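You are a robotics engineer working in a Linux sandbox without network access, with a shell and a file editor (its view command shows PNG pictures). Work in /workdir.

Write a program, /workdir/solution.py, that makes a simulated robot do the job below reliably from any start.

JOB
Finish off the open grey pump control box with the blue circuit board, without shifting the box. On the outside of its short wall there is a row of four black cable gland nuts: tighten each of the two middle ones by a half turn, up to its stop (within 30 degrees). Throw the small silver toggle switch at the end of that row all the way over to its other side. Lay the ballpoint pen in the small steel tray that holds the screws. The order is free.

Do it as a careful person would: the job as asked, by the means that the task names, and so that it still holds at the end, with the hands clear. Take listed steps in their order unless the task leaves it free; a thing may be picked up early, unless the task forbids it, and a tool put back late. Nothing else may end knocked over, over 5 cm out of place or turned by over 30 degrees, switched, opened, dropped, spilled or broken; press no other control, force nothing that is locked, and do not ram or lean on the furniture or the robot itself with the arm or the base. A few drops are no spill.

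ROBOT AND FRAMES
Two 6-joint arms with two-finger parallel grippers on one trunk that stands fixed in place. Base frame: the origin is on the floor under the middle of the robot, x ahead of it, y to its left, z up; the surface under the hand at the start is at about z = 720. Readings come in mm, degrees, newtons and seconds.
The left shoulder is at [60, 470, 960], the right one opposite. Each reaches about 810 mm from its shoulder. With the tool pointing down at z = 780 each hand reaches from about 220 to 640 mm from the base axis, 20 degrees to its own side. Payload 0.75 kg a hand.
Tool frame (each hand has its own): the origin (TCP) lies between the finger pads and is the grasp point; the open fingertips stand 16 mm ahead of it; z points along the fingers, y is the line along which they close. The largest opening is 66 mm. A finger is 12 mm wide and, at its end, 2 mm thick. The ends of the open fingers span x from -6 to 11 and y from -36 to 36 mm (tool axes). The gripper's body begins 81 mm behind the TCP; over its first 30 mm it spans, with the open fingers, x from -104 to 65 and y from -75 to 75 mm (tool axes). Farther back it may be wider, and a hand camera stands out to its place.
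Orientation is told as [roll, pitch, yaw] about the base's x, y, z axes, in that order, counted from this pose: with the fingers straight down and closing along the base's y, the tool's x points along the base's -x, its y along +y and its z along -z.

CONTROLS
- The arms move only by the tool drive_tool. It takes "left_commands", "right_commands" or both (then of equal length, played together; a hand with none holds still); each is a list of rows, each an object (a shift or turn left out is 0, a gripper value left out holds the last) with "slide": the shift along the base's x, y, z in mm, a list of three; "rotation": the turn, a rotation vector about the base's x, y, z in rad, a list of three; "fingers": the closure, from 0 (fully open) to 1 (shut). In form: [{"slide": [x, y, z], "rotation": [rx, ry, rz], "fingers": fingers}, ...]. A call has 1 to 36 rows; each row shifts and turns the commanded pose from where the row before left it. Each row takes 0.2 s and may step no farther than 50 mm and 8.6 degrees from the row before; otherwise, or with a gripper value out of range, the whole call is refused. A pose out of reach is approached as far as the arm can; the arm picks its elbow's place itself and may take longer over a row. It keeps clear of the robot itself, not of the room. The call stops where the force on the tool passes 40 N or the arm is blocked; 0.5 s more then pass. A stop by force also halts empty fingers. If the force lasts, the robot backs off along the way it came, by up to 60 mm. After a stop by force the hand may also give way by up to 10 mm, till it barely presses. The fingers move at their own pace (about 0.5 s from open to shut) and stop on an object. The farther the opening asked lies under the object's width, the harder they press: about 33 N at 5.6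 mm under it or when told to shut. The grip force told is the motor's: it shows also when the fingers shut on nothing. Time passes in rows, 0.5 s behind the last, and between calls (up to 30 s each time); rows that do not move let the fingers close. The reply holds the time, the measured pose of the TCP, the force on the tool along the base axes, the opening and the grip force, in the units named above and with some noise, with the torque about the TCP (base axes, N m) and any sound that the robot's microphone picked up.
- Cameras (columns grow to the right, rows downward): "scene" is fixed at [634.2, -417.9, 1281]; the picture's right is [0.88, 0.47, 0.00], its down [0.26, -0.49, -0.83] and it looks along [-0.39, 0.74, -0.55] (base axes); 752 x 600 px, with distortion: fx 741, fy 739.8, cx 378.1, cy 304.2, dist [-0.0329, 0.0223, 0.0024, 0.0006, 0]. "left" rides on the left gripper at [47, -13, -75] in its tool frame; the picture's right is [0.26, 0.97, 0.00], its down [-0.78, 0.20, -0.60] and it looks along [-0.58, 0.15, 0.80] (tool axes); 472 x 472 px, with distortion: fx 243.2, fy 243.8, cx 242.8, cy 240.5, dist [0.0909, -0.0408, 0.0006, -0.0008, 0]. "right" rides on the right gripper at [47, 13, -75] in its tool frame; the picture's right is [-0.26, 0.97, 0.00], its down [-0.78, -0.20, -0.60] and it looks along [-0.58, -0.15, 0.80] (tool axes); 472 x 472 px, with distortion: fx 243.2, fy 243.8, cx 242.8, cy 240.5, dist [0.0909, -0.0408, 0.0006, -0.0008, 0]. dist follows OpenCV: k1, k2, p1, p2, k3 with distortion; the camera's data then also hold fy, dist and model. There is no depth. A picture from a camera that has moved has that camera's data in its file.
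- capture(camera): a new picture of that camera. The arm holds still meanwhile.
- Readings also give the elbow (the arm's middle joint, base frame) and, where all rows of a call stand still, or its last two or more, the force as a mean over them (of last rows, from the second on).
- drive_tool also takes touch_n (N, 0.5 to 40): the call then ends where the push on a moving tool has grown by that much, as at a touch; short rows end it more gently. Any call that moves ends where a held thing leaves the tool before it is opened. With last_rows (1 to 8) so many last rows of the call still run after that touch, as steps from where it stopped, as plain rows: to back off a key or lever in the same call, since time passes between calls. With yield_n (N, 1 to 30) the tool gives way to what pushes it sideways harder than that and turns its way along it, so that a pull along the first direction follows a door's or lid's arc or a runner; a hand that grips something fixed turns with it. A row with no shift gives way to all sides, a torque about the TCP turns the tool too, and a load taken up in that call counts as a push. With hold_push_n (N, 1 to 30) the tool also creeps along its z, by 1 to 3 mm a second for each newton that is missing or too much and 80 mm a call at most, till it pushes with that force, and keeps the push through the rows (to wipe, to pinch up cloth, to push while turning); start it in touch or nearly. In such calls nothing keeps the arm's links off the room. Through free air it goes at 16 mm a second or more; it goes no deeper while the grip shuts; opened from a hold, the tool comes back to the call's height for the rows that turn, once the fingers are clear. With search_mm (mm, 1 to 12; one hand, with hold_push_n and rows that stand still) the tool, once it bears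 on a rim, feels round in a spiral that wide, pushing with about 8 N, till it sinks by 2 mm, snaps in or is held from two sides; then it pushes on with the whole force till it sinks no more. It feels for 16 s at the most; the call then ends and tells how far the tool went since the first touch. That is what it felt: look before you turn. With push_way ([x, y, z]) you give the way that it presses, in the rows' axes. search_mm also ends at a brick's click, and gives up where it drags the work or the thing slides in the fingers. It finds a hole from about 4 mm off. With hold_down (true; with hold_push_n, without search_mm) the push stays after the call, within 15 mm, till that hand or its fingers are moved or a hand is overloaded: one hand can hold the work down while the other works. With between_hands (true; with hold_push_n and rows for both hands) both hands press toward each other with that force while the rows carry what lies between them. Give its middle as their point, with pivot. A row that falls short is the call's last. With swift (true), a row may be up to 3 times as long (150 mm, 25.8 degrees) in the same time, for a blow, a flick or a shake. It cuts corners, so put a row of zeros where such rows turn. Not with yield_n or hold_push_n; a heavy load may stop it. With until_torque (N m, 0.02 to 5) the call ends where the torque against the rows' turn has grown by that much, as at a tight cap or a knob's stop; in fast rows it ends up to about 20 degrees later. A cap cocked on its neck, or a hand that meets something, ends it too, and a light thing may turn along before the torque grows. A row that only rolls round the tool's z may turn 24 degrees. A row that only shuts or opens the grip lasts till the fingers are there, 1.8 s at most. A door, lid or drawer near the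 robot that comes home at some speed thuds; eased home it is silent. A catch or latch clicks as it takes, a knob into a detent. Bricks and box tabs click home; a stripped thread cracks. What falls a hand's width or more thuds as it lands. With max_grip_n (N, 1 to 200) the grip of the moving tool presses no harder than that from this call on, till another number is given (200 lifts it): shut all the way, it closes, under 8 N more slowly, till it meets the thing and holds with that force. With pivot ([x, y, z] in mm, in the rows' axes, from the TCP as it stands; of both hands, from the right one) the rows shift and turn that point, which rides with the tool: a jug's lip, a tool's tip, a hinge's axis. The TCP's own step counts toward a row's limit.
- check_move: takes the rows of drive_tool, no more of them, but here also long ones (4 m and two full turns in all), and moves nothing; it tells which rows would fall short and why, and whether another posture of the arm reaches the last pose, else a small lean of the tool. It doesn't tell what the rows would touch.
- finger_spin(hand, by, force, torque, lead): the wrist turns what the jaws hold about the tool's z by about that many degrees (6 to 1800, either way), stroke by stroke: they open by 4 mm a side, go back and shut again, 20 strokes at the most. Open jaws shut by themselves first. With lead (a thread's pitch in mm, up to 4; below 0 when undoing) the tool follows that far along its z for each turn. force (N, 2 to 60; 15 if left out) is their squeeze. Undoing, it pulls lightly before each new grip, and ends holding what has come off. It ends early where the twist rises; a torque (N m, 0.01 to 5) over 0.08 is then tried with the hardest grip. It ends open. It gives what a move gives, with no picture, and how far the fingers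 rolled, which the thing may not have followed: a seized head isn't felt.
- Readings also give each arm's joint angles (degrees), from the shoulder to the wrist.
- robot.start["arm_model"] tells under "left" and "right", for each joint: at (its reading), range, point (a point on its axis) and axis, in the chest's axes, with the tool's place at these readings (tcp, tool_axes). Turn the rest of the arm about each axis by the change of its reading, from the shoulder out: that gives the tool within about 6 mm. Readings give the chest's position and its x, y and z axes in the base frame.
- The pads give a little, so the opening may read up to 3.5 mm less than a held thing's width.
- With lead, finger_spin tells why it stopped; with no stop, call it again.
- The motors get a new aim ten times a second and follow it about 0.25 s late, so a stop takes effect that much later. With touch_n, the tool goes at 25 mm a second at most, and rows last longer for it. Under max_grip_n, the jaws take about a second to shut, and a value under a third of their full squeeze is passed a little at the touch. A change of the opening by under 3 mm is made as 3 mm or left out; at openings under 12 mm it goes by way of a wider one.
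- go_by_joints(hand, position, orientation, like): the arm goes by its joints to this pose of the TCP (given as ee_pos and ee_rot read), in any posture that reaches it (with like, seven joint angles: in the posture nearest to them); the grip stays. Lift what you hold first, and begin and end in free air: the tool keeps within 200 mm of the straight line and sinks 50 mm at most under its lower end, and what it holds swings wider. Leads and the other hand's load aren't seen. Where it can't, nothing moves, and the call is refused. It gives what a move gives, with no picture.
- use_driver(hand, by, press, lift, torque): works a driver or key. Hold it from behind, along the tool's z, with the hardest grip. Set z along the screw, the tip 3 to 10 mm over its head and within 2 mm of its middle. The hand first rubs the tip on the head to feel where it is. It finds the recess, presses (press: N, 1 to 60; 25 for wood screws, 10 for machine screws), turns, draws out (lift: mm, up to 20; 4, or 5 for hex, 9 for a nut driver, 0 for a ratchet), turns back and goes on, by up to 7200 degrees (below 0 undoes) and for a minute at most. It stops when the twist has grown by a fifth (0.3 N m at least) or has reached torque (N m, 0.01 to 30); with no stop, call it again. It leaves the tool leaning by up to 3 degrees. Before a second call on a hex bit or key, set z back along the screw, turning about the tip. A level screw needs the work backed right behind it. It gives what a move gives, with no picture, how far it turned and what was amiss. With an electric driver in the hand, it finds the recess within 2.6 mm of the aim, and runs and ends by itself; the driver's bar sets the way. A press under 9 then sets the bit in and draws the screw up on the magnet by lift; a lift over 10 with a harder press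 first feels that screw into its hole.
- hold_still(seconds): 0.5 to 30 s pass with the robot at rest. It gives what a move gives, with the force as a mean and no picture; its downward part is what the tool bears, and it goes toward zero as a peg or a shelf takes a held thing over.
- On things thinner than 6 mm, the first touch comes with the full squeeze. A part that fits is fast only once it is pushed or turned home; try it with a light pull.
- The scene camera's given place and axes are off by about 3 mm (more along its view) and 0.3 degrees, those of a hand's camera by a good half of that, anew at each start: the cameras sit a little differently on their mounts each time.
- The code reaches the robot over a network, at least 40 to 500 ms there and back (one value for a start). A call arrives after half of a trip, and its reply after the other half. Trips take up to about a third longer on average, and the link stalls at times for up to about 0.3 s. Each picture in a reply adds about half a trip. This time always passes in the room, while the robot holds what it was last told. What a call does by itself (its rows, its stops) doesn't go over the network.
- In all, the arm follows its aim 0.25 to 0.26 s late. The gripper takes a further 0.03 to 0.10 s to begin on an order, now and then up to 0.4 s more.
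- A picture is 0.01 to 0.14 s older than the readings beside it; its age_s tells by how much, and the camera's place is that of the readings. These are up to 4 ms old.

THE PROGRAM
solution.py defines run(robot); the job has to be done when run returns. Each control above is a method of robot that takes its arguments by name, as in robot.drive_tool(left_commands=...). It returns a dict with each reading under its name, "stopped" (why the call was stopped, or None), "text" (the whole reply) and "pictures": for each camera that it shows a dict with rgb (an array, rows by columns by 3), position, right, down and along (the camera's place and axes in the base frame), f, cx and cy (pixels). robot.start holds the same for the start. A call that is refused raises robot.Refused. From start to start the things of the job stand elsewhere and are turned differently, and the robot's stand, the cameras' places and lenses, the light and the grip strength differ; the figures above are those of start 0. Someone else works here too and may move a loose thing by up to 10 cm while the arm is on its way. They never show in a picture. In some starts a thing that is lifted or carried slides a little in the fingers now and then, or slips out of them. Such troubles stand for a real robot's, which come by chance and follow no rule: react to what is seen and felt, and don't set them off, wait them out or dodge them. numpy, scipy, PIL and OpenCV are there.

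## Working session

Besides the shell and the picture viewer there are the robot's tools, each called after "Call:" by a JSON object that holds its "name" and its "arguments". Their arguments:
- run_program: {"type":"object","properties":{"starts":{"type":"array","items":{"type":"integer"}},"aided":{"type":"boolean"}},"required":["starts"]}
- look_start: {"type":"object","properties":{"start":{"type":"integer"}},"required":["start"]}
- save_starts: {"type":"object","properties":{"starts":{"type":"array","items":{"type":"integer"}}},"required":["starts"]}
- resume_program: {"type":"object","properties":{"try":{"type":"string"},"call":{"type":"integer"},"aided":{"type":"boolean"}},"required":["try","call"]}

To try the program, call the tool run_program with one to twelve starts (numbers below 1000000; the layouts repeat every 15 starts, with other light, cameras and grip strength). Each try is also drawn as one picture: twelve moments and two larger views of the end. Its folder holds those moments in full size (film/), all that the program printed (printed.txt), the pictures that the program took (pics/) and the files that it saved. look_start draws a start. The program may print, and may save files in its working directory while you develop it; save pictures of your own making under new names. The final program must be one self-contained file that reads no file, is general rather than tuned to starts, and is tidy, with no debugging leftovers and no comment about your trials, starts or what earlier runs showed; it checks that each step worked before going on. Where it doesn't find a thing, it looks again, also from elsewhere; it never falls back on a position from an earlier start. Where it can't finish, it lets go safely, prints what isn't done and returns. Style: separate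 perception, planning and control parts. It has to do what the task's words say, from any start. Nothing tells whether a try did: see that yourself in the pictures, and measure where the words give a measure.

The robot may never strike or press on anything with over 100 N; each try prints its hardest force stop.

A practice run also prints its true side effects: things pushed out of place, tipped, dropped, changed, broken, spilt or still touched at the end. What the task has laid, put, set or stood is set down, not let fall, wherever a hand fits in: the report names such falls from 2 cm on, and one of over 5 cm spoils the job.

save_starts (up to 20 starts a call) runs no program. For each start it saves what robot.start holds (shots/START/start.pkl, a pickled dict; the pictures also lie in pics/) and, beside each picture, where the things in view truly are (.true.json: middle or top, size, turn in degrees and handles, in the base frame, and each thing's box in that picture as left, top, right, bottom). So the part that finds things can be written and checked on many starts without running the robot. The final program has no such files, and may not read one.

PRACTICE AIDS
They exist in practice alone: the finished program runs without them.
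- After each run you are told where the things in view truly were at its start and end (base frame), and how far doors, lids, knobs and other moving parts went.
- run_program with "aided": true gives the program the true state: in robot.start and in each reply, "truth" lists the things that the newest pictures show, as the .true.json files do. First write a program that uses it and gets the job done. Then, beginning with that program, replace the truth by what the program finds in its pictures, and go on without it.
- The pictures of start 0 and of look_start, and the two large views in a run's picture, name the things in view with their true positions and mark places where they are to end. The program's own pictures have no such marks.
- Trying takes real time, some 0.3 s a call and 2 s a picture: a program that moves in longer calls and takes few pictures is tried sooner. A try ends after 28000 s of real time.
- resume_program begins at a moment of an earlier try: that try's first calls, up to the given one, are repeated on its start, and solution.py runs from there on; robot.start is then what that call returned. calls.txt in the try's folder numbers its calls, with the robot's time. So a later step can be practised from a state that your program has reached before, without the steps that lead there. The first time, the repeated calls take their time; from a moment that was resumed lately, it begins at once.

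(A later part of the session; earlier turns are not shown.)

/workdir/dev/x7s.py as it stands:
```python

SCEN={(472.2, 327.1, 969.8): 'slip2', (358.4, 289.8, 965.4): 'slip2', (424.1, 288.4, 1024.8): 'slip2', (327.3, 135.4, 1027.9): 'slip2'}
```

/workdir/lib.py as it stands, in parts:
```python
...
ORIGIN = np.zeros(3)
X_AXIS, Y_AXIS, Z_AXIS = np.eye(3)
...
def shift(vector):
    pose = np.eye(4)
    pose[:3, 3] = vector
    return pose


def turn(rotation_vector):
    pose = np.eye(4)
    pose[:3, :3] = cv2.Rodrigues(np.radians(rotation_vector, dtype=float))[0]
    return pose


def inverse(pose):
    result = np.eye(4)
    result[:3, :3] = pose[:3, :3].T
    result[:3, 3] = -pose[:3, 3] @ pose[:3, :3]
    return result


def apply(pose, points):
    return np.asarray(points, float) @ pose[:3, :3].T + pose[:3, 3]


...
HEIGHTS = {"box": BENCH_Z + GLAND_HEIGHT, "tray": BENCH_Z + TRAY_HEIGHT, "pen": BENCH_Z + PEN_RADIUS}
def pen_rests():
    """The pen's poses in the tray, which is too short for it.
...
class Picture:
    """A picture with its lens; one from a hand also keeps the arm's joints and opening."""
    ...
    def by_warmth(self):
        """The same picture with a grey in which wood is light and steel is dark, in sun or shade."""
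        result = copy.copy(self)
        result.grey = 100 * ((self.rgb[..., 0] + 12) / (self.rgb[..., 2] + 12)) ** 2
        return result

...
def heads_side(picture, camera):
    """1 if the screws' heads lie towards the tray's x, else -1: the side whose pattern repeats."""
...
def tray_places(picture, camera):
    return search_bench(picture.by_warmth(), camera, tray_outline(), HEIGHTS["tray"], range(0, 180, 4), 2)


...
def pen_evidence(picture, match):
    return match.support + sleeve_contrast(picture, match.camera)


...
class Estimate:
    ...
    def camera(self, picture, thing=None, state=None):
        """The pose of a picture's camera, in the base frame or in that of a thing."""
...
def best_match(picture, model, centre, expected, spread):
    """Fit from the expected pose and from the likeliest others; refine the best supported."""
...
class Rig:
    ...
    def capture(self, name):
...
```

```bash
cd /workdir && cat dev/hook.py build.sh dev/ed.py dev/t84.py; sed -n 253,398p solution.py
```

```text
# ---- development log ----
import pickle,sys,time
np.set_printoptions(suppress=True,precision=1,linewidth=220)
_OUT=open('out.txt','w'); _LOG=[]; _T={}; _T0={}
def pr(*a): print(' '.join(' '.join(str(x) for x in a).split()),file=_OUT,flush=True)
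def _truth(r):
    for t in r.get('truth',[]): _T[t['name']]=t; _T0.setdefault(t['name'],t)
def _ts():
    if not _T: return ''
    g=lambda n:_T.get(n,{}).get('now')
    d=[np.array(_T[n]['pivot'])-_T0[n]['pivot'] for n in ('solar gland nut',) if n in _T]
    pen=_T.get('ballpoint pen'); moved=pen and pen['centre']!=_T0['ballpoint pen']['centre']
    return '| %s %s %s %s'%(g('pump gland nut'),g('solar gland nut'),g('mode switch'),d[0].astype(int) if d else '')+(' tray %s'%_T['screw tray']['centre'] if 'screw tray' in _T and _T['screw tray']['centre']!=_T0['screw tray']['centre'] else '')+(' pen %s %s %s'%(np.array(pen['centre']).astype(int),pen['yaw'],pen.get('foot_top_z')) if moved else '')
def _caller():
    f=sys._getframe(2); n=[]
    while f and len(n)<2:
        if f.f_code.co_name not in ('follow','trace','swing','_d','_c'): n.append(f.f_code.co_name)
        f=f.f_back
    return '<'.join(n)
_drive0,_follow0,_cap0,_abs0,_na0=Arm._drive,Arm.follow,Rig.capture,Estimate.absorb,nut_angle
def follow(self,path,*a,**k): self.goal=path[-1]; return _follow0(self,path,*a,**k)
def _d(self,*a,**k):
    r=_drive0(self,*a,**k); R=self.rig.readings; _truth(R); E=self.rig.estimate
    B=np.eye(4) if _PEN or 'box' not in E.found else inverse(E.pose('box')); g=E.tool(self.hand,getattr(self,'goal',self.joints()))
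    snd=[l for l in R['text'].split('\n') if 'sound' in l or 'hear' in l or 'short' in l]
    pr(self.hand[0],_caller(),apply(B,self.tips()),'miss',step_between(B@g,B@self.tool(),apply(B@g,TIPS))[:3],'w',self.opening(),'F',int(np.linalg.norm(self.reading('ft_force'))),_ts(),'' if r else 'stopped %s'%R['stopped'],*snd); return r
def _c(self,name):
    class R:
        def capture(s,camera): r=rb.capture(camera=camera); _truth(r); return r
    rb=self.robot; self.robot=R()
    try: p=_cap0(self,name)
    finally: self.robot=rb
    d=dict(p.__dict__); d['rgb']=p.rgb.astype(np.uint8); del d['grey']; p.number=len(_LOG); E=self.estimate
    _LOG.append(dict(p=d,tag=_caller(),truth=dict(_T),state=E.state.copy(),cov=E.covariance.copy(),found=set(E.found),mounts=dict(E.mounts),fits={})); return p
def _a(self,p,thing,centre,m):
    pr('  look',p.number,p.name,thing,step_between(self.camera(p,thing),m.camera,centre),'sup',round(m.support,2),'strain',round(m.strain,1)); _LOG[p.number]['fits'][thing]=m.camera
    _abs0(self,p,thing,centre,m)
def nut_angle(p,cam,g):
    a=_na0(p,cam,g); pr('  angle',g.y,a); return a
_bm0=best_match
def best_match(p,model,c,e,sp):
    m=_bm0(p,model,c,e,sp); pr('  match',getattr(p,'number',''),model.__name__,round(m.support,2),round(m.strain,1)); return m
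Arm._drive,Arm.follow,Rig.capture,Estimate.absorb=_d,follow,_c,_a
_PEN=[]
_pa0,_su0=PenMover.attempt,Estimate.suppose
def _pa(self): _PEN.append(1); return _pa0(self)
def _su(self,thing,place,p): pr('SUPPOSE',thing,p.name,round(float(place[0]),2),np.array(place[1:])); return _su0(self,thing,place,p)
def _fi(self,*a): pr('FAIL',*a); Exception.__init__(self,*a)
PenMover.attempt,Estimate.suppose,StepFailed.__init__=_pa,_su,_fi
_sg0,_pit0=seen_grip,pen_in_tray
def seen_grip(p,m,g):
    r=_sg0(p,m,g); pr('  slid',step_between(np.eye(4),g@inverse(r),ORIGIN)); return r
def pen_in_tray(p,c):
    r=_pit0(p,c); pr('  in tray',r); return r
_run0=run
def run(robot):
    _truth(robot.start); t=time.process_time()
    try: _run0(robot)
    finally: pr('cpu',round(time.process_time()-t)); pickle.dump((_LOG,{k:v for k,v in robot.start.items() if k!='pictures'}),open('log.pkl','wb'))
#!/bin/bash
# usage: build.sh [replacement for the job's run()]
cd /workdir; cat src/*.py > lib.py; cat lib.py $1 > solution.py
def sub(f,a,b):
    f='/workdir/src/'+f; s=open(f).read(); assert s.count(a)==1,(f,a,s.count(a)); open(f,'w').write(s.replace(a,b))
from t44 import *
ims=[]
for name,L,st in logs(sys.argv[1]):
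    c=[l for l in L if 'tray' in l['fits']]
    l=c[-1]; p=unpack(l['p']); ims.append(crop(p,l['fits']['tray'],[0,0,0],1.5,(110,110),.8,name[4:]))
cv2.imwrite('/workdir/v/t84.png',grid(ims,3 if len(ims)<7 else 4))
class Picture:
    """A picture with its lens; one from a hand also keeps the arm's joints and opening."""

    def __init__(self, name, data, joints=None, opening=None):
        self.name, self.joints, self.opening = name, joints, opening
        self.rgb = np.asarray(data["rgb"], np.float32)
        self.grey = self.rgb.mean(2)
        self.size = np.array(self.grey.shape[::-1])
        self.focal = np.array([data["f"], data.get("fy", data["f"])])
        self.middle = np.array([data["cx"], data["cy"]])
        self.distortion = np.array(data.get("dist", np.zeros(5)), float)
        self.told_pose = shift(data["position"])
        self.told_pose[:3, :3] = Rotation.from_matrix(
            np.column_stack([data["right"], data["down"], data["along"]])).as_matrix()
        self.covered = np.zeros(self.grey.shape, np.uint8)

    def by_warmth(self):
        """The same picture with a grey in which wood is light and steel is dark, in sun or shade."""
        result = copy.copy(self)
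        result.grey = 100 * ((self.rgb[..., 0] + 12) / (self.rgb[..., 2] + 12)) ** 2
        return result

    def project(self, camera, points):
        local = apply(inverse(camera), points)
        depth = np.maximum(local[..., 2], 1.0)
        x, y = local[..., 0] / depth, local[..., 1] / depth
        k1, k2, p1, p2, k3 = self.distortion
        r2 = np.minimum(x * x + y * y, 2.0)
        gain = 1 + r2 * (k1 + r2 * (k2 + r2 * k3)) + 2 * np.clip(p1 * y + p2 * x, -0.01, 0.01)
        return np.stack([x * gain + p2 * r2, y * gain + p1 * r2], -1) * self.focal + self.middle

    def ray(self, camera, pixel):
        flat = ((pixel - self.middle) / self.focal).reshape(1, 1, 2)
        flat = cv2.undistortPoints(flat, np.eye(3), self.distortion).ravel()
        return unit(camera[:3, :3] @ np.r_[flat, 1.0])

    def shows(self, pixels):
        inside = np.all((pixels > 3) & (pixels < self.size - 4), axis=-1)
        at = np.clip(pixels, 0, self.size - 1).round().astype(int)
        return inside & (self.covered[at[..., 1], at[..., 0]] == 0)

    def cover(self, camera, corners):
        """Leave out what a convex body hides."""
        hull = cv2.convexHull(self.project(camera, corners).round().astype(np.int32))
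        cv2.fillConvexPoly(self.covered, hull, 1)
        cv2.polylines(self.covered, [hull], True, 1, 7)

    def cover_fingers(self, mount):
        self.covered[:] = 0
        for side in (-1, 1):
            sections = [finger_section(side, self.opening, back) for back in (0, 25, 55, 62, 76)]
            self.cover(mount, np.vstack(sections[:3]))
            self.cover(mount, np.vstack(sections[2:] + [sections[3] + [6, 0, 0],
                                                        sections[4] + [8, 0, 0]]))

    def brightness(self, pixels):
        return map_coordinates(self.grey, [pixels[..., 1], pixels[..., 0]], order=1, mode="nearest")

    def edge_frames(self, camera, outline):
        """Where the outline's points lie in the picture, and the edges' normals there."""
        pixels = self.project(camera, outline.points)
        along = unit(self.project(camera, outline.points + 0.1 * outline.tangents) - pixels)
        return pixels, np.c_[along[:, 1], -along[:, 0]]

    def find_edges(self, camera, outline, reach):
        """The nearest clear edge across each point of the outline: place, normal and weight."""
        pixels, normals = self.edge_frames(camera, outline)
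        steps = np.arange(-reach - 1, reach + 1.01, 0.25)
        across = pixels[:, None] + normals[:, None] * steps[:, None]
        along = np.c_[-normals[:, 1], normals[:, 0]][:, None]
        profile = np.mean([self.brightness(across + k * along) for k in (-1, 0, 1)], axis=0)
        slope = 4 * gaussian_filter1d(profile, 3, axis=1, order=1, mode="nearest")
        slope = np.where(outline.signed[:, None], slope, np.abs(slope))
        peak = (slope >= np.roll(slope, 1, 1)) & (slope >= np.roll(slope, -1, 1))
        peak[:, :3] = peak[:, -3:] = False
        contrast = peak * slope / (gaussian_filter1d(profile, 4, axis=1) + 10)
        best = np.argmax(np.minimum(contrast, 0.12) * np.exp(-0.5 * (steps / reach) ** 2), axis=1)
        weight = np.clip((contrast[np.arange(len(best)), best] - 0.02) / 0.05, 0, 1)
        found = pixels + normals * steps[best, None]
        return found, normals, weight * self.shows(pixels) * self.shows(found)


def fit_outline(picture, model, centre, expected, spread, guess, reaches):
    """Move the camera, in the model's frame, until the model's outline lies on edges.

    expected and spread are the camera's pose and its covariance (of a step about centre) as
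    known without this picture; guess is the pose to begin with.
    """
    stiffness = np.linalg.inv(spread)
    step = step_between(expected, guess, centre)
    for reach in reaches:
        outline = model(picture, nudged(expected, step, centre))
        found, normals, weight = picture.find_edges(nudged(expected, step, centre), outline, reach)

        def misses(trial):
            pixels = picture.project(nudged(expected, trial, centre), outline.points)
            return np.sum((pixels - found) * normals, axis=1)

        for _ in range(3):
            miss = misses(step)
            slopes = np.column_stack([misses(step + 0.01 * e) - miss for e in np.eye(6)]) / 0.01
            trust = 0.4 * weight / (1 + (miss / max(0.6, reach / 3)) ** 2)
            information = slopes.T @ (slopes * trust[:, None])
            step = step - np.linalg.solve(information + stiffness,
                                          slopes.T @ (trust * miss) + stiffness @ step)
    camera = nudged(expected, step, centre)
    shown = picture.shows(picture.project(camera, outline.points)).sum()
    support = np.sum(weight * np.exp(-0.5 * misses(step) ** 2)) / max(shown, 0.4 * len(weight))
    return Match(camera, information, support, step @ stiffness @ step)


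def likely_cameras(picture, model, centre, expected, spread, count):
    """Coarse search over the camera's aim, roll and distance: the best few poses, and each distance's best."""
    sight = centre - expected[:3, 3]
    distance, way = np.linalg.norm(sight), unit(sight)
    scale = picture.focal[0] / distance
    span = int(np.clip(1.6 * scale * np.sqrt(np.linalg.eigvalsh(spread[:3, :3])[-1]), 5, 50))
    rolls = int(min(3 * np.sqrt(way @ spread[3:, 3:] @ way) / 2, 7))
    depths = int(min(3 * np.sqrt(way @ spread[:3, :3] @ way) / distance / 0.035, 7))

    down, right = np.gradient(cv2.GaussianBlur(np.log(picture.grey + 10), (0, 0), 2))
    usable = (1 - cv2.dilate(picture.covered, np.ones((5, 5)))) / (np.hypot(right, down) + 0.03)
    right, down = (np.pad(g * usable, 4 * span) for g in (right, down))
    outline = model(picture, expected)
    outline = subset(outline, np.flatnonzero(outline.signed)[::max(1, outline.signed.sum() // 110)])

    ranked = []
    for roll, depth in itertools.product(range(-rolls, rolls + 1), range(-depths, depths + 1)):
        camera = nudged(expected, np.r_[0.035 * depth * sight, 2 * roll * way], centre)
        pixels, normals = picture.edge_frames(camera, outline)
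        votes = np.zeros((2 * span + 1, 2 * span + 1), np.float32)
        for (u, v), (nu, nv) in zip(pixels.round().astype(int) + 2 * span, normals):
            if 0 <= u < picture.size[0] + 4 * span and 0 <= v < picture.size[1] + 4 * span:
                window = np.s_[v:v + 4 * span + 1:2, u:u + 4 * span + 1:2]
                votes += right[window] * nu + down[window] * nv
        _, score, _, place = cv2.minMaxLoc(votes)
        ranked.append((score, depth, camera, 2 * (np.array(place) - span)))
    cameras, taken = [], set()
    for _, depth, camera, offset in sorted(ranked, key=lambda entry: -entry[0]):
        if len(cameras) < count or depth not in taken:
            seen = picture.ray(camera, picture.project(camera, centre) + offset)
            cameras.append(nudged(camera, np.r_[0, 0, 0, np.degrees(np.cross(seen, way))], camera[:3, 3]))
            taken.add(depth)
    return cameras
```

```bash
cd /workdir && ls runs/035_start1503/pics/*.png | tail -12 && python3 - <<'EOF'
import cv2, numpy as np, glob, os
ps=sorted(glob.glob('runs/035_start1503/pics/*.png'))[-10:-2]
t=[]
for p in ps:
    im=cv2.imread(p); im=np.clip(255*(im/255.)**0.7,0,255).astype(np.uint8)
    im=cv2.resize(im,(472,472)); cv2.putText(im,os.path.basename(p),(4,16),0,0.5,(0,255,255),1); t.append(im)
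cv2.imwrite('v/lay1503.png',np.vstack([np.hstack(t[:4]),np.hstack(t[4:])]))
EOF
cat dev/t44.py dev/pp.sh; cat dev/pens.py
```

```text
runs/035_start1503/pics/182_right.png
runs/035_start1503/pics/184_right.png
runs/035_start1503/pics/185_right.png
runs/035_start1503/pics/187_right.png
runs/035_start1503/pics/189_right.png
runs/035_start1503/pics/200_right.png
runs/035_start1503/pics/201_right.png
runs/035_start1503/pics/204_right.png
runs/035_start1503/pics/205_right.png
runs/035_start1503/pics/207_right.png
runs/035_start1503/pics/219_left.png
runs/035_start1503/pics/221_left.png
from u2 import *
def logs(pat='01[67]*'):
    for f in sorted(glob.glob(f'/workdir/runs/{pat}/log.pkl')):
        L,st=pickle.load(open(f,'rb')); yield f.split('/')[-2],L,st
def est(l,st):
    E=Estimate({h:Kinematics(st,h) for h in HANDS}); E.state=l['state'].copy(); E.covariance=l['cov'].copy(); E.found=l['found']; E.mounts=l['mounts']; return E
def penrect(p,cam,res=.125,hx=80,hy=11):
    tw=unit(cam[:3,3]*[0,1,1]); left=np.cross(tw,X_AXIS)
    X,Y=np.meshgrid(np.arange(-hx,hx,res),np.arange(hy,-hy,-res)); U=p.project(cam,X[...,None]*X_AXIS+Y[...,None]*left).astype(np.float32)
    return cv2.remap(p.rgb,U,None,cv2.INTER_CUBIC).clip(0,255)
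if __name__=='__main__':
    ims=[]
    for name,L,st in logs():
        c=[l for l in L if 'pen' in l['fits'] and '_pick' in l['tag']]
        if not c: continue
        l=c[0]; p=unpack(l['p']); cam=l['fits']['pen']; im=penrect(p,cam,.2); im=(255*(im/np.percentile(im,99.5)).clip(0,1)**.8).astype(np.uint8)[:,:,::-1].copy()
        for x in range(-69,70,3):
            for s in (-1,1): cv2.circle(im,(int((x+80)/.2),int((11-s*np.interp(x,*PEN_PROFILE.T))/.2)),0,(0,255,0))
        cv2.putText(im,name[4:]+str(cam[:3,3].astype(int)),(4,14),0,.45,(0,255,255),1); ims.append(im)
    G=grid(ims,2); t=cv2.imread('/workdir/runs/017_start44/pics/032_right.png')[:330]; t2=cv2.imread('/workdir/runs/017_start44/pics/012_right.png')[:330]
    cv2.imwrite('/workdir/v/t44.png',np.vstack([G,np.pad(np.hstack([t,t2]),((0,0),(0,G.shape[1]-944),(0,0)))]))
python /workdir/dev/pens.py /workdir/runs/$1_* | sed 's/the pen is not seen where it should be/pen?/g; s/the tray is not seen where it should be/tray?/g; s/<in tray False>/N/g; s/<in tray True>/YES/' | cut -c1-${2:-600}
import sys,re,pickle
for d in sys.argv[1:]:
    o=[]
    for t in open(d+'/out.txt'):
        t=t.strip(); g=lambda r:(re.search(r,t) or [0,''])[1]
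        if t.startswith(('FAIL','in tray')) or 'stopped' in t or 'thud' in t: o.append('<'+re.sub(r'\[.*\]','',t)[:110]+'>')
        elif t.startswith('SUPPOSE'): o.append('S'+t.split()[1][0]+t.split()[2][0]+t.split()[3])
        elif t.startswith('match') and ('pen_' in t or 'tray_' in t):
            if not (o and o[-1].startswith('p') and last==t.split()[1]): o.append(t.split()[2][0]+t.split()[3][1:])
            last=t.split()[1]
        elif t.startswith('slid'): v=g(r'\[(.*)\]').split(); o.append('sl(%s,%s,%s)'%(v[0],v[2],v[4]))
        elif re.match(r'. (relax|move<_set_down)',t) or (re.match(r'. move<_pick',t) and float(g(r'\[(.*?)\]').split()[2])<732):
            if float(g(r' w (\S+)'))<12 or 'pick' in t: o.append('%s(z%s m%s F%s)'%(t[2],g(r'\[(.*?)\]').split()[2],g(r'miss \[(.*?)\]').split()[2],g(r' F (\d+)')))
    print(d.split('start')[1],*o)
```

View /workdir/v/lay1503.png

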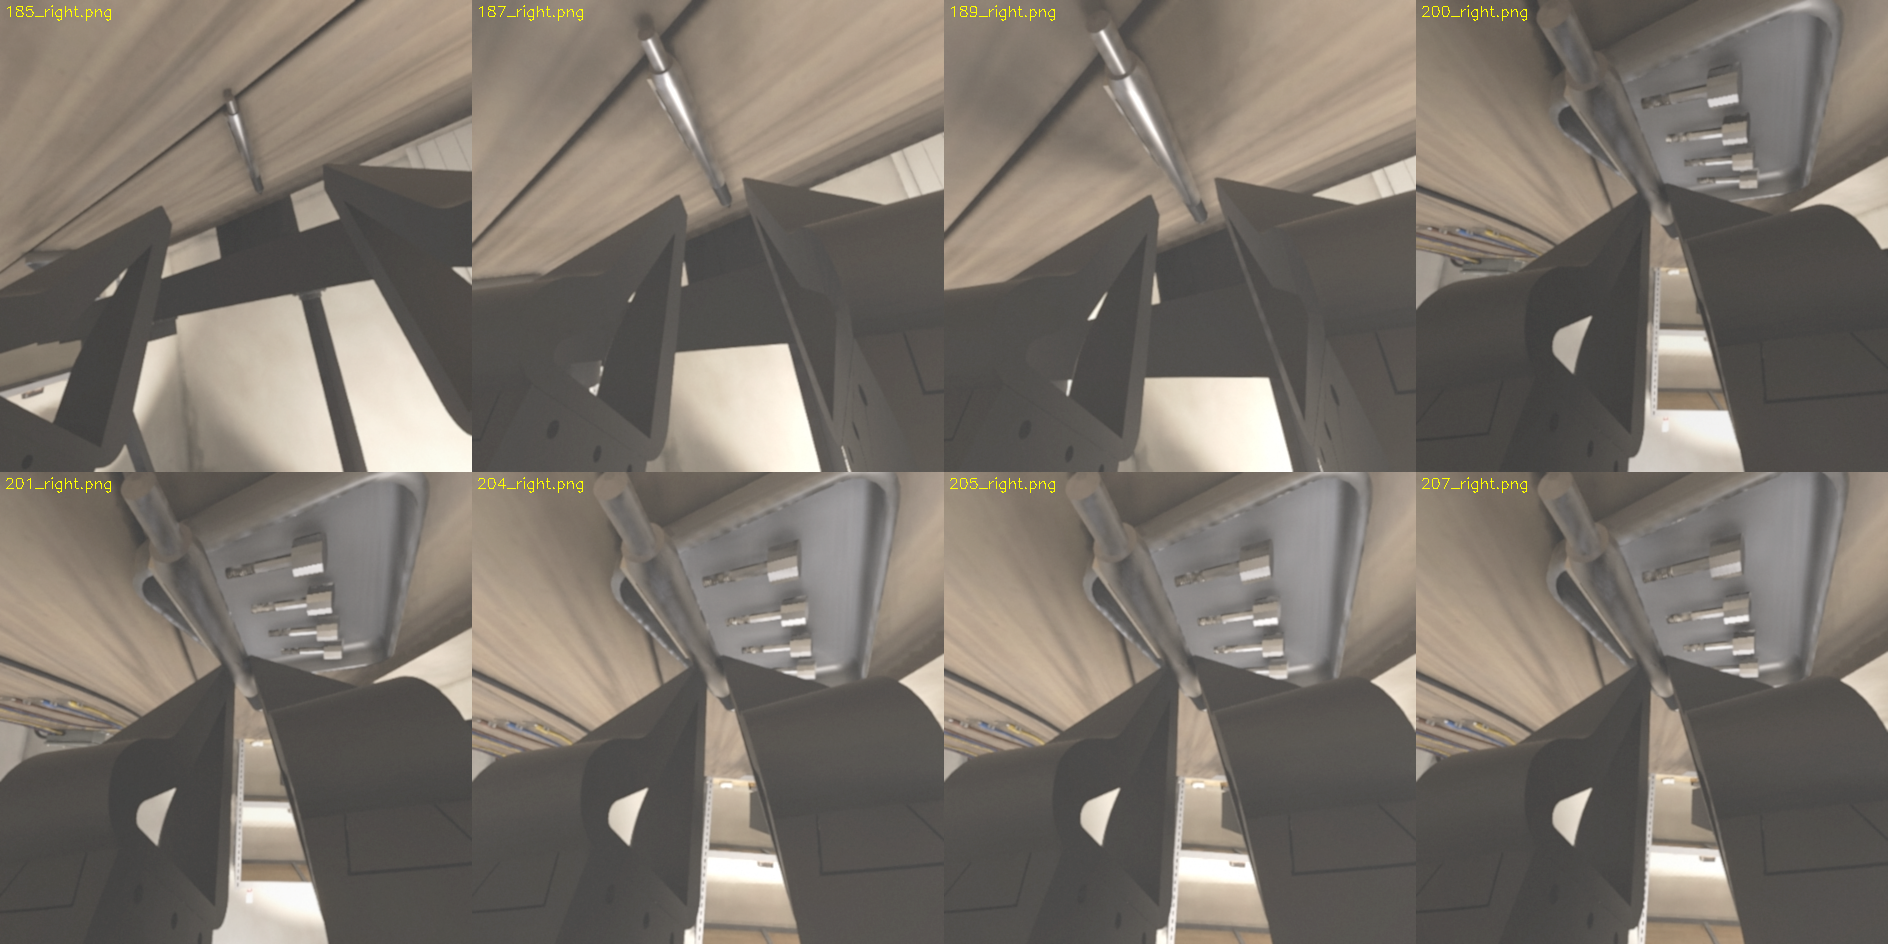

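```bash
cd /workdir && cp solution.py final_v1.py && cat dev/scen.py; echo ------; cat dev/x7.py; echo -----; cat dev/x8.py; echo ----; cat dev/u2.py; echo; ls runs | sed 's/_start.*//' | uniq -c | tail -22; ls runs/032_* -d
```

```text
import pickle,sys
d={}
for a in sys.argv[1:]:
    i,k=a.split(':'); d[tuple(pickle.load(open(f'/workdir/shots/{i}/start.pkl','rb'))['left_ee_pos'])]=k
open('/workdir/dev/x7s.py','w').write('\nSCEN=%r\n'%d); print(len(d))
------

# ---- scenario test ----
def run(robot):
    import pickle,glob
    key=robot.start['left_ee_pos']; n=[int(f.split('/')[-2]) for f in glob.glob('/workdir/shots/*/start.pkl') if list(pickle.load(open(f,'rb'))['left_ee_pos'])==list(key)] if 0 else None
    kind=SCEN.get(tuple(key),'none'); pr('SCEN',kind); print('SCEN',kind)
    rig=Rig(robot); E=rig.estimate; step=PenMover(rig); once=[1]
    def off(thing,d):
        if once and once.pop(): E.state[E.slots[thing][:2]]+=d; pr('FAIL (injected)',thing)
    pick0,carry0,lay0,lays0=PenMover._pick,PenMover._carry,PenMover._lay,PenPlanner.lays
    if kind=='pen':
        def pick(s,e): off('pen',[45,-50]); return pick0(s,e)
        PenMover._pick=pick
    if kind in ('tray','tray2'):
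        v0=PenMover._view
        def view(s,thing,tool=None):
            if thing=='pen' and tool is not None: off('tray',[-50,-70] if kind=='tray' else [-20,25])
            return v0(s,thing,tool)
        PenMover._view=view
    if kind=='slip':
        def carry(s,e):
            if once and once.pop(): s.arm.trace(e.way[:len(e.way)//2]); s.arm.grip(20); s.arm.grip(0); e=e._replace(way=e.way[len(e.way)//2:])
            return carry0(s,e)
        PenMover._carry=carry
    if kind=='slip2':
        def lay(s,e):
            if once and once.pop(): s.arm.grip(20); s.arm.grip(0)
            return lay0(s,e)
        PenMover._lay=lay
    if kind=='relay':
        PenPlanner.lays=lambda s,p: () if once else lays0(s,p)
        sd0=PenMover._set_down
        def sd(s,t): once.clear(); return sd0(s,t)
        PenMover._set_down=sd
    for task,attempt in [(step.task,step.attempt)]+[(h,functools.partial(rig.park,h)) for h in HANDS]:
        for _ in range(ATTEMPTS):
            try: attempt(); break
            except (StepFailed, robot.Refused) as failure: reason=failure; rig.recover()
        else: print(f"Not done: {task}: {reason}.")
-----


def run(robot):
    rig = Rig(robot)
    step = NutTurner(rig, GLANDS[2])
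    for _ in range(3):
        try:
            step.attempt(); break
        except StepFailed:
            rig.recover()
----
import sys,pickle,glob,os; sys.path.insert(0,'/workdir')
from lib import *
from tr import truth
np.set_printoptions(suppress=True,precision=2,linewidth=200)
def true_box(i):
    t=truth(i%15)['pump gland nut']; yaw=np.degrees(np.arctan2(t['axis'][1],t['axis'][0]))
    return np.r_[t['pivot'],round((yaw+12)/45)*45-12]
def start(i): return pickle.load(open(f'/workdir/shots/{i}/start.pkl','rb'))
def grid(ims,n):
    ims=list(ims)
    while len(ims)%n: ims.append(ims[0]*0)
    return np.vstack([np.hstack(ims[k:k+n]) for k in range(0,len(ims),n)])
def draw(p,cam,ol,centre,z=2,half=(130,100),text=''):
    E,N,w=p.find_edges(cam,ol,2); U=p.project(cam,ol.points); c=p.project(cam,centre).astype(int)-half; c=np.clip(c,0,p.size-2*np.array(half))
    im=(255*(p.rgb[:,:,::-1]/255.)**.7).astype(np.uint8); im[p.covered>0,0]//=2
    im=cv2.resize(im[c[1]:c[1]+2*half[1],c[0]:c[0]+2*half[0]],None,fx=z,fy=z,interpolation=cv2.INTER_CUBIC)
    for u,e,ww in zip(U,E,w): cv2.circle(im,tuple(((u-c+.5)*z-.5).round().astype(int).tolist()),1 if z>1.2 else 0,(0,255,0) if ww>.3 and np.linalg.norm(u-e)<1 else (0,0,255),-1)
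    cv2.putText(im,text,(4,16),0,.5,(0,255,255),1)
    return im
def unpack(d):
    p=Picture.__new__(Picture); p.__dict__.update(d); p.rgb=p.rgb.astype(np.float32); p.grey=p.rgb.mean(2); return p
def crop(p,cam,centre,z=3,half=(90,75),gamma=.55,text='',pts=None):
    c=p.project(cam,np.array(centre,float)).astype(int)-half; c=np.clip(c,0,p.size-2*np.array(half))
    im=(255*(p.rgb[:,:,::-1]/255.)**gamma).astype(np.uint8)
    im=cv2.resize(im[c[1]:c[1]+2*half[1],c[0]:c[0]+2*half[0]],None,fx=z,fy=z,interpolation=cv2.INTER_CUBIC)
    for k,P in enumerate(pts or []):
        for u in p.project(cam,P): cv2.circle(im,tuple(((u-c+.5)*z-.5).round().astype(int).tolist()),1 if z>1.5 else 0,[(0,255,0),(0,0,255),(255,200,0),(255,0,255)][k%4],-1)
    cv2.putText(im,text,(4,16),0,.5,(0,255,255),1)
    return im

      4 012
      3 016
     12 017
      8 018
      1 019
      4 020
      4 021
      8 022
      8 023
      4 024
     12 025
      6 026
      6 027
     12 028
      4 029
     12 030
     12 031
     12 032
      9 033
      4 034
      8 035
      7 036
runs/032_start303
runs/032_start304
runs/032_start305
runs/032_start306
runs/032_start308
runs/032_start313
runs/032_start324
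runs/032_start335
runs/032_start346
runs/032_start357
runs/032_start371
runs/032_start389
```

```bash
cd /workdir/dev && cat > t90.py <<'EOF'
from t44 import *
import json
from multiprocessing import Pool
def pen_pose(picture,camera):
    spread=np.diag(np.square([9, 7, 4, 0.5, 6, 6]))
    ms=[best_match(picture,pen_outline,ORIGIN,inverse(turn(Z_AXIS*f)@r)@camera,spread) for f in (0,180) for r in pen_rests()]
    m=max(ms,key=lambda m:pen_evidence(picture,m)); return camera@inverse(m.camera),pen_evidence(picture,m)
def load(f):
    d=json.load(open(f[:-3]+'json')); d['rgb']=cv2.imread(f)[:,:,::-1]; return Picture('x',d)
def tray_cam(p):
    pl=tray_places(p,p.told_pose)[0]; e=inverse(shift([pl.x,pl.y,HEIGHTS['tray']])@turn(Z_AXIS*pl.yaw))@p.told_pose
    m=best_match(p.by_warmth(),tray_outline,ORIGIN,e,np.diag(np.square([8,8,8,3,3,3]))); c=m.camera
    if heads_side(p,c)<0: c=turn(180*Z_AXIS)@c
    return c,m.support
def one(d):
    out=[]
    for f in sorted(glob.glob(d+'/pics/*.png'))[-2:]:
        p=load(f); c,s=tray_cam(p); P,ev=pen_pose(p,c); ends=apply(P,[[-67,0,0],[69,0,0]]); k=np.argmin(np.abs(ends[:,1])); sg=np.array([1,-np.sign(ends[k,1]),1])
        out.append('%s %.2f %.2f end %s mid %s rise %.1f'%('tip' if k==0 else 'but',s,ev,(ends[k]*sg).round(1),(P[:3,3]*sg).round(1),np.degrees(np.arcsin(P[2,0]))*(1-2*k)))
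    return d.split('/')[-1]+' '+' | '.join(out)
if __name__=='__main__':
    with Pool(6) as P: print('\n'.join(P.map(one,sorted(glob.glob('/workdir/runs/'+sys.argv[1])))))
EOF
nproc; OMP_NUM_THREADS=1 python3 t90.py '03[01256]_*'
```

```text
2
030_start216 tip 0.89 0.76 end [-36.2 -55.    6.4] mid [-3.9  1.7 -8.5] rise -12.9 | tip 0.89 0.72 end [-31.  -44.9 -12.1] mid [-12.5  18.7  -2. ] rise 8.7
030_start222 tip 0.92 1.19 end [-25.6 -44.4 -13.3] mid [-10.6  19.6  -0.5] rise 11.0 | tip 0.92 1.15 end [-25.5 -44.4 -12.8] mid [-10.7  19.8  -0.5] rise 10.6
030_start223 but 0.78 0.87 end [-28.9 -40.6 -11.7] mid [-14.3  26.3  -3.1] rise 7.1 | but 0.78 0.90 end [-28.5 -40.5 -12.1] mid [-14.1  26.4  -3.3] rise 7.3
030_start224 tip 0.88 1.38 end [-26.3 -42.8 -17.7] mid [-13.5  21.4  -3.8] rise 12.0 | tip 0.85 1.39 end [-26.2 -42.9 -17.6] mid [-13.3  21.4  -3.8] rise 11.9
030_start225 tip 0.92 1.56 end [-28.5 -43.5 -16.5] mid [-11.4  20.2  -4.6] rise 10.2 | tip 0.91 1.57 end [-28.4 -43.4 -16.9] mid [-11.3  20.2  -4.6] rise 10.6
030_start229 tip 0.77 1.50 end [-32.2 -39.5 -12.4] mid [-16.3  24.5  -0.3] rise 10.4 | tip 0.77 1.46 end [-32.3 -40.4 -14.2] mid [-16.9  23.6  -1.7] rise 10.7
030_start231 tip 0.91 1.16 end [-34.5 -46.2 -13.5] mid [-16.1  17.4  -3.8] rise 8.4 | tip 0.91 1.16 end [-34.5 -46.2 -13.7] mid [-16.   17.3  -3.6] rise 8.7
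030_start233 tip 0.84 1.10 end [-31.5 -42.6 -11.1] mid [-14.3  21.3  -0.7] rise 8.9 | tip 0.83 1.13 end [-32.4 -42.5 -11.8] mid [-15.1  21.3  -1.2] rise 9.1
030_start235 tip 0.91 1.43 end [-24.7 -45.7 -12.5] mid [-10.   18.4   0.3] rise 11.0 | tip 0.91 1.41 end [-24.7 -46.6 -14.3] mid [-9.3 17.8 -3.8] rise 9.1
030_start237 tip 0.91 1.27 end [-24.9 -40.  -11. ] mid [-6.8 23.3  1.2] rise 10.5 | tip 0.90 1.31 end [-25.  -40.2 -11.5] mid [-7.1 23.2  0.6] rise 10.4
030_start238 but 0.91 0.92 end [-25.1 -45.2  -0.3] mid [-10.5  22.2   2.2] rise 2.1 | but 0.90 0.90 end [-25.6 -45.2  -1.3] mid [-10.6  22.    2.2] rise 2.9
030_start246 tip 0.86 1.19 end [-35.  -44.3 -12.6] mid [-15.9  19.1  -2.3] rise 8.8 | tip 0.86 1.20 end [-34.5 -43.9 -11.8] mid [-15.2  19.3  -0.2] rise 9.9
031_start216 tip 0.86 0.95 end [-30.8 -50.9  16.6] mid [ -0.7   2.8 -10. ] rise -23.4 | tip 0.86 0.85 end [-29.  -50.1  16.4] mid [-1.5  5.1 -9.8] rise -23.0
031_start247 tip 0.89 1.24 end [-27.9 -46.9 -13.8] mid [-11.8  17.   -2.1] rise 10.1 | tip 0.91 1.23 end [-27.9 -46.1 -11.6] mid [-12.   18.   -0.3] rise 9.7
031_start248 tip 0.66 1.19 end [-31.  -45.6 -13.2] mid [-16.4  19.   -3.3] rise 8.5 | tip 0.67 1.25 end [-30.  -45.8 -13.3] mid [-16.5  18.8  -1.9] rise 9.8
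031_start249 tip 0.87 1.42 end [-30.2 -40.9 -11.9] mid [-14.1  23.6  -3.6] rise 7.1 | tip 0.88 1.38 end [-29.8 -40.8 -12.6] mid [-14.5  23.5  -1.7] rise 9.4
031_start250 tip 0.86 1.13 end [-26.3 -43.2 -12.7] mid [-11.6  20.7   0.9] rise 11.7 | tip 0.86 1.19 end [-26.1 -43.3 -12.1] mid [-11.4  20.8   0.4] rise 10.8
031_start251 tip 0.71 1.18 end [-30.6 -44.2 -14.1] mid [-14.7  20.   -3.1] rise 9.4 | tip 0.68 1.19 end [-30.8 -44.2 -14.7] mid [-15.4  20.1  -4.1] rise 9.1
031_start252 tip 0.91 1.31 end [-26.  -39.9 -15.2] mid [-9.5 24.  -3.7] rise 9.9 | tip 0.92 1.23 end [-26.2 -39.8 -15.2] mid [-9.5 24.1 -3.9] rise 9.7
031_start253 but 0.85 1.17 end [-25.9 -41.1 -11.1] mid [-11.5  25.9  -2.7] rise 7.0 | but 0.85 1.07 end [-25.7 -41.2  -9.4] mid [-11.6  26.   -2.4] rise 5.8
031_start254 tip 0.93 1.37 end [-26.3 -41.9 -15.8] mid [-13.3  22.8  -4.3] rise 9.9 | tip 0.91 1.33 end [-26.4 -41.8 -15.8] mid [-13.1  22.9  -4.3] rise 9.9
031_start255 tip 0.83 1.49 end [-26.8 -44.2  -7.5] mid [-10.2  20.7  -6.9] rise 0.5 | tip 0.81 1.47 end [-25.8 -43.  -15.1] mid [-10.5  21.4  -4.5] rise 9.1
031_start256 tip 0.87 1.50 end [-28.2 -41.  -15.5] mid [-11.9  22.8  -3.3] rise 10.5 | tip 0.89 1.53 end [-28.3 -40.9 -15.8] mid [-11.7  22.8  -2.9] rise 11.1
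031_start257 tip 0.89 1.44 end [-26.8 -41.8 -13.7] mid [-11.   22.4  -3.1] rise 9.1 | tip 0.89 1.40 end [-27.  -41.7 -12.9] mid [-11.   22.6  -2.9] rise 8.6
032_start303 tip 0.92 1.60 end [-32.5 -45.4 -18.2] mid [-18.6  18.7  -4.5] rise 11.8 | tip 0.92 1.54 end [-32.6 -45.3 -18.8] mid [-18.6  18.6  -4.4] rise 12.4
032_start304 tip 0.76 1.31 end [-32.2 -43.3 -14.9] mid [-14.   20.1  -3.4] rise 9.8 | tip 0.76 1.31 end [-32.2 -43.4 -14.8] mid [-14.1  20.1  -3.3] rise 9.9
032_start305 tip 0.88 1.28 end [-27.2 -44.3 -13.5] mid [-11.6  19.9  -2.7] rise 9.3 | tip 0.86 1.25 end [-27.2 -44.4 -13.3] mid [-11.6  19.9  -2.9] rise 9.0
032_start306 tip 0.90 1.28 end [-32.8 -45.4 -12.9] mid [-14.9  18.3  -2.4] rise 9.1 | tip 0.89 1.30 end [-33.1 -45.3 -13.2] mid [-15.   18.3  -2.3] rise 9.3
032_start308 tip 0.91 1.32 end [ 31.7 -42.9 -12.9] mid [17.4 21.7 -2.3] rise 9.1 | tip 0.91 1.38 end [-30.6 -42.2 -10.4] mid [-14.8  21.9   1.1] rise 9.9
032_start313 but 0.81 1.32 end [-26.6 -41.7 -10.3] mid [-11.1  25.1  -2.8] rise 6.2 | but 0.80 1.37 end [-24.8 -42.  -12.2] mid [-10.2  24.9  -3.6] rise 7.1
032_start324 tip 0.84 1.65 end [-29.  -40.5 -13.6] mid [-13.8  23.6  -1.7] rise 10.2 | tip 0.85 1.65 end [-29.2 -40.6 -13.6] mid [-12.7  23.5  -3.6] rise 8.6
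032_start335 tip 0.93 1.39 end [-26.1 -44.2 -12.4] mid [-11.7  20.1  -0.4] rise 10.3 | tip 0.94 1.40 end [-26.3 -43.9 -11.6] mid [-11.7  20.5   0.1] rise 10.1
032_start346 tip 0.87 1.11 end [-29.  -43.7 -12.6] mid [-10.7  19.8  -1.9] rise 9.2 | tip 0.88 1.10 end [-29.4 -43.7 -13.8] mid [-12.3  20.1  -2.6] rise 9.6
032_start357 tip 0.92 1.22 end [-27.6 -39.4 -14.7] mid [-10.2  24.4  -4. ] rise 9.2 | tip 0.92 1.28 end [-26.3 -41.6  -6. ] mid [-10.5  23.5  -6.3] rise -0.3
032_start371 tip 0.69 1.29 end [-29.4 -41.9 -14. ] mid [-10.9  21.4  -2.3] rise 10.1 | tip 0.71 1.28 end [-29.5 -41.7 -14.1] mid [-11.1  21.6  -2.4] rise 10.0
032_start389 tip 0.91 1.50 end [-26.4 -42.8 -17.1] mid [-14.4  22.1  -5.7] rise 9.8 | tip 0.92 1.59 end [-26.4 -42.8 -16.9] mid [-14.4  22.1  -5.4] rise 9.9
035_start1500 tip 0.89 1.52 end [-27.4 -43.1  -8.2] mid [-10.9  21.9  -7.6] rise 0.5 | tip 0.89 1.53 end [-27.7 -42.9  -7.3] mid [-10.7  21.8  -7.8] rise -0.3
035_start1501 tip 0.91 1.16 end [-28.9 -40.3 -14.1] mid [-11.6  23.3  -2.1] rise 10.3 | tip 0.93 1.15 end [-29.4 -40.3 -14.9] mid [-11.8  23.2  -2.7] rise 10.5
035_start1502 tip 0.83 1.37 end [-27.6 -43.9 -15.5] mid [-12.9  19.9  -1.2] rise 12.2 | tip 0.83 1.41 end [-27.7 -44.3 -14.7] mid [-12.3  20.1  -4.6] rise 8.7
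035_start1503 tip 0.87 1.43 end [-34.  -48.5  -8.5] mid [-19.5  16.4  -0.8] rise 6.6 | tip 0.87 1.48 end [-33.9 -48.8  -9.2] mid [-19.7  16.2  -1.4] rise 6.7
035_start1504 tip 0.85 1.14 end [-32.9 -40.3 -13.7] mid [-15.5  23.8  -5. ] rise 7.4 | tip 0.87 1.16 end [-33.  -40.1 -12.9] mid [-16.3  23.9  -2.4] rise 9.0
035_start1505 tip 0.87 1.24 end [-27.8 -45.8 -13.1] mid [-11.5  18.2  -2.2] rise 9.4 | tip 0.87 1.26 end [-28.  -45.8 -12.9] mid [-11.4  18.2  -2.3] rise 9.1
035_start1506 tip 0.89 1.49 end [-29.6 -42.   -8.1] mid [-13.9  21.9   4.7] rise 11.0 | tip 0.88 1.43 end [-30.5 -43.5 -10.7] mid [-15.7  20.9   0.1] rise 9.3
035_start1507 tip 0.89 1.24 end [-28.8 -46.  -13.7] mid [-12.4  18.   -2.5] rise 9.6 | tip 0.89 1.25 end [-28.6 -46.1 -13.8] mid [-12.5  18.   -3.1] rise 9.2
036_start1508 tip 0.90 1.17 end [-29.7 -44.4 -11.1] mid [-12.9  19.8  -1.5] rise 8.3 | tip 0.90 1.22 end [-29.8 -44.3 -11.2] mid [-12.9  19.8  -1.4] rise 8.4
036_start1509 tip 0.80 1.45 end [-26.6 -42.  -17.7] mid [-14.5  21.8  -1. ] rise 14.4 | tip 0.81 1.42 end [-26.5 -42.  -18.3] mid [-14.2  21.8  -2. ] rise 14.1
036_start1510 tip 0.79 1.35 end [-24.9 -46.4 -12.3] mid [-11.4  18.1   0. ] rise 10.6 | tip 0.79 1.35 end [-25.3 -47.2 -14.3] mid [-10.1  17.1  -3.2] rise 9.6
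036_start1511 tip 0.75 1.32 end [-29.1 -41.6 -13.9] mid [-12.5  22.4  -3. ] rise 9.3 | tip 0.76 1.21 end [-29.8 -41.6 -13.4] mid [-11.4  22.2  -4.3] rise 7.8
036_start1512 tip 0.83 1.35 end [-35.5 -43.9  -7.7] mid [-18.9  21.   -7. ] rise 0.5 | tip 0.85 1.44 end [-35.4 -44.1  -6. ] mid [-18.9  20.8  -6.6] rise -0.5
036_start1513 but 0.92 1.29 end [-29.6 -41.3  -9.2] mid [-14.9  25.8  -2.5] rise 5.6 | but 0.92 1.39 end [-25.9 -43.7   0.7] mid [-12.9  24.    2.9] rise 1.8
036_start1514 tip 0.89 1.13 end [-27.7 -44.8 -13.6] mid [-11.9  19.5  -3.1] rise 9.0 | tip 0.85 1.14 end [-27.6 -44.7 -13.8] mid [-12.1  19.6  -3. ] rise 9.3
```

```bash
cd /workdir && cat > solution.py <<'EOF'
def run(robot):
    for cam in ("right", "scene"):
        r = robot.capture(camera=cam)
        for t in r.get("truth", []):
            if t["name"] in ("ballpoint pen", "screw tray"):
                print(cam, t)
    print(r["right_gripper_width"], r["right_ee_pos"])
EOF
```

```text
(no output)
```

Call:
{"name": "resume_program", "arguments": {"try": "035_start1503", "call": 175, "aided": true}}

```text
start 1503: the program crashed; ended at 437 s after 2 calls; force stops 0; side effects: pen is still touched; picture: runs/037_start1503/film.png
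truly, at the start (base frame, mm): ballpoint pen middle [269.0, -158.0, 724.0], turned -24.0 degrees; screw tray middle [264.0, 174.0, 728.0], turned -150.0 degrees; pump gland nut middle [542.0, 57.0, 767.0], turned to 0.0 degrees (shut 0.0, open 180.0); solar gland nut middle [552.0, 92.0, 767.0], turned to 0.0 degrees (shut 0.0, open 180.0); mode switch middle [556.0, 135.0, 784.0], turned to -25.0 degrees (shut -25.0, open 25.0); knurled cover screw middle [243.0, 203.0, 728.0], turned -102.0 degrees; knurled cover screw middle [255.0, 183.0, 728.0], turned -102.0 degrees; knurled cover screw middle [266.0, 163.0, 728.0], turned -102.0 degrees; knurled cover screw middle [277.0, 143.0, 728.0], turned -102.0 degrees; black array lead middle [467.0, 332.0, 723.0]; battery gland nut middle [559.0, 116.0, 767.0], turned to 0.0 degrees (shut 0.0, open 180.0); W fork lug middle [498.0, 405.0, 724.0], turned -33.0 degrees; minus array plug middle [501.0, -30.0, 729.0], turned 171.0 degrees; sensor gland nut middle [539.0, 26.0, 767.0], turned to 0.0 degrees (shut 0.0, open 180.0); V fork lug middle [530.0, 405.0, 724.0], turned -27.0 degrees; plus array plug middle [468.0, -271.0, 729.0], turned 0.0 degrees
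truly, at the end (base frame, mm): ballpoint pen middle [286.0, 173.0, 740.0], turned -73.0 degrees; screw tray middle [264.0, 174.0, 728.0], turned -150.0 degrees; pump gland nut middle [544.0, 58.0, 767.0], turned to 180.0 degrees (shut 0.0, open 180.0); solar gland nut middle [554.0, 92.0, 767.0], turned to 180.0 degrees (shut 0.0, open 180.0); mode switch middle [558.0, 135.0, 772.0], turned to 25.0 degrees (shut -25.0, open 25.0); knurled cover screw middle [266.0, 164.0, 728.0], turned -102.0 degrees; knurled cover screw middle [278.0, 144.0, 728.0], turned -102.0 degrees; knurled cover screw middle [255.0, 183.0, 728.0], turned -102.0 degrees; knurled cover screw middle [243.0, 203.0, 728.0], turned -102.0 degrees; black array lead middle [467.0, 332.0, 723.0]; battery gland nut middle [561.0, 116.0, 767.0], turned to 0.0 degrees (shut 0.0, open 180.0); sensor gland nut middle [541.0, 26.0, 767.0], turned to 0.0 degrees (shut 0.0, open 180.0); minus array plug middle [501.0, -30.0, 729.0], turned 171.0 degrees; W fork lug middle [498.0, 405.0, 724.0], turned -33.0 degrees; V fork lug middle [530.0, 405.0, 724.0], turned -27.0 degrees; U terminal screw middle [622.0, 71.0, 766.0], turned to 0.0 degrees (shut 0.0, open 360.0)
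truly, parts that move: pump gland nut turns from 0 (shut) to 180 (open) degrees: 0 at the start, 0 to 180 on the way, 180 at the end; solar gland nut turns from 0 (shut) to 180 (open) degrees: 0 at the start, 0 to 180 on the way, 180 at the end; mode switch turns from -25 (shut) to 25 (open) degrees: -25 at the start, -25 to 25 on the way, 25 at the end; battery gland nut turns from 0 (shut) to 180 (open) degrees: 0 at the start, 0 to 0 on the way, 0 at the end; sensor gland nut turns from 0 (shut) to 180 (open) degrees: 0 at the start, 0 to 0 on the way, 0 at the end; W terminal screw turns from 0 (shut) to 360 (open) degrees: 0 at the start, 0 to 0 on the way, 0 at the end; V terminal screw turns from 0 (shut) to 360 (open) degrees: 0 at the start, 0 to 0 on the way, 0 at the end; WELL terminal screw turns from 0 (shut) to 360 (open) degrees: 0 at the start, 0 to 0 on the way, 0 at the end
right {'name': 'ballpoint pen', 'centre': [286.0, 172.0, 740.0], 'size': [138.0, 12.0, 10.0], 'yaw': -73.0, 'tilt': 11, 'foot_top_z': [731.0, 748.0]}
right {'name': 'screw tray', 'centre': [264.0, 174.0, 728.0], 'size': [90.0, 110.0, 16.0], 'yaw': -150.0, 'tilt': 0, 'foot_top_z': [720.0, 736.0]}
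scene {'name': 'ballpoint pen', 'centre': [286.0, 172.0, 740.0], 'size': [138.0, 12.0, 10.0], 'yaw': -73.0, 'tilt': 11, 'foot_top_z': [731.0, 748.0]}
scene {'name': 'screw tray', 'centre': [264.0, 174.0, 728.0], 'size': [90.0, 110.0, 16.0], 'yaw': -150.0, 'tilt': 0, 'foot_top_z': [720.0, 736.0]}
Traceback (most recent call last):
  File "solution.py", line 7, in run
    print(r["right_gripper_width"], r["right_ee_pos"])
          ~^^^^^^^^^^^^^^^^^^^^^^^
KeyError: 'right_gripper_width'
```

```bash
cd /workdir && cat > solution.py <<'EOF'
def run(robot):
    r = robot.capture(camera="scene")
    for t in r.get("truth", []):
        if t["name"] in ("ballpoint pen",):
            print(t)
EOF
```

```text
(no output)
```

Call:
{"name": "resume_program", "arguments": {"try": "035_start1503", "call": 173, "aided": true}}

```text
start 1503: the program ran to its end; ended at 432 s after 1 calls; force stops 0; side effects: pen is still touched; picture: runs/038_start1503/film.png
truly, at the start (base frame, mm): ballpoint pen middle [269.0, -158.0, 724.0], turned -24.0 degrees; screw tray middle [264.0, 174.0, 728.0], turned -150.0 degrees; pump gland nut middle [542.0, 57.0, 767.0], turned to 0.0 degrees (shut 0.0, open 180.0); solar gland nut middle [552.0, 92.0, 767.0], turned to 0.0 degrees (shut 0.0, open 180.0); mode switch middle [556.0, 135.0, 784.0], turned to -25.0 degrees (shut -25.0, open 25.0); knurled cover screw middle [243.0, 203.0, 728.0], turned -102.0 degrees; knurled cover screw middle [255.0, 183.0, 728.0], turned -102.0 degrees; knurled cover screw middle [266.0, 163.0, 728.0], turned -102.0 degrees; knurled cover screw middle [277.0, 143.0, 728.0], turned -102.0 degrees; black array lead middle [467.0, 332.0, 723.0]; battery gland nut middle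 [559.0, 116.0, 767.0], turned to 0.0 degrees (shut 0.0, open 180.0); W fork lug middle [498.0, 405.0, 724.0], turned -33.0 degrees; minus array plug middle [501.0, -30.0, 729.0], turned 171.0 degrees; sensor gland nut middle [539.0, 26.0, 767.0], turned to 0.0 degrees (shut 0.0, open 180.0); V fork lug middle [530.0, 405.0, 724.0], turned -27.0 degrees; plus array plug middle [468.0, -271.0, 729.0], turned 0.0 degrees
truly, at the end (base frame, mm): ballpoint pen middle [285.0, 169.0, 753.0], turned -75.0 degrees; screw tray middle [264.0, 174.0, 728.0], turned -150.0 degrees; pump gland nut middle [544.0, 58.0, 767.0], turned to 180.0 degrees (shut 0.0, open 180.0); solar gland nut middle [554.0, 92.0, 767.0], turned to 180.0 degrees (shut 0.0, open 180.0); mode switch middle [558.0, 135.0, 772.0], turned to 25.0 degrees (shut -25.0, open 25.0); knurled cover screw middle [266.0, 163.0, 728.0], turned -102.0 degrees; knurled cover screw middle [277.0, 143.0, 728.0], turned -102.0 degrees; knurled cover screw middle [255.0, 183.0, 728.0], turned -102.0 degrees; knurled cover screw middle [243.0, 203.0, 728.0], turned -102.0 degrees; black array lead middle [467.0, 332.0, 723.0]; battery gland nut middle [561.0, 116.0, 767.0], turned to 0.0 degrees (shut 0.0, open 180.0); sensor gland nut middle [541.0, 26.0, 767.0], turned to 0.0 degrees (shut 0.0, open 180.0); minus array plug middle [501.0, -30.0, 729.0], turned 171.0 degrees; W fork lug middle [498.0, 405.0, 724.0], turned -33.0 degrees; V fork lug middle [530.0, 405.0, 724.0], turned -27.0 degrees; U terminal screw middle [622.0, 71.0, 766.0], turned to 0.0 degrees (shut 0.0, open 360.0)
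truly, parts that move: pump gland nut turns from 0 (shut) to 180 (open) degrees: 0 at the start, 0 to 180 on the way, 180 at the end; solar gland nut turns from 0 (shut) to 180 (open) degrees: 0 at the start, 0 to 180 on the way, 180 at the end; mode switch turns from -25 (shut) to 25 (open) degrees: -25 at the start, -25 to 25 on the way, 25 at the end; battery gland nut turns from 0 (shut) to 180 (open) degrees: 0 at the start, 0 to 0 on the way, 0 at the end; sensor gland nut turns from 0 (shut) to 180 (open) degrees: 0 at the start, 0 to 0 on the way, 0 at the end; W terminal screw turns from 0 (shut) to 360 (open) degrees: 0 at the start, 0 to 0 on the way, 0 at the end; V terminal screw turns from 0 (shut) to 360 (open) degrees: 0 at the start, 0 to 0 on the way, 0 at the end; WELL terminal screw turns from 0 (shut) to 360 (open) degrees: 0 at the start, 0 to 0 on the way, 0 at the end
{'name': 'ballpoint pen', 'centre': [285.0, 169.0, 753.0], 'size': [138.0, 12.0, 10.0], 'yaw': -75.0, 'tilt': 13, 'foot_top_z': [736.0, 770.0]}
```

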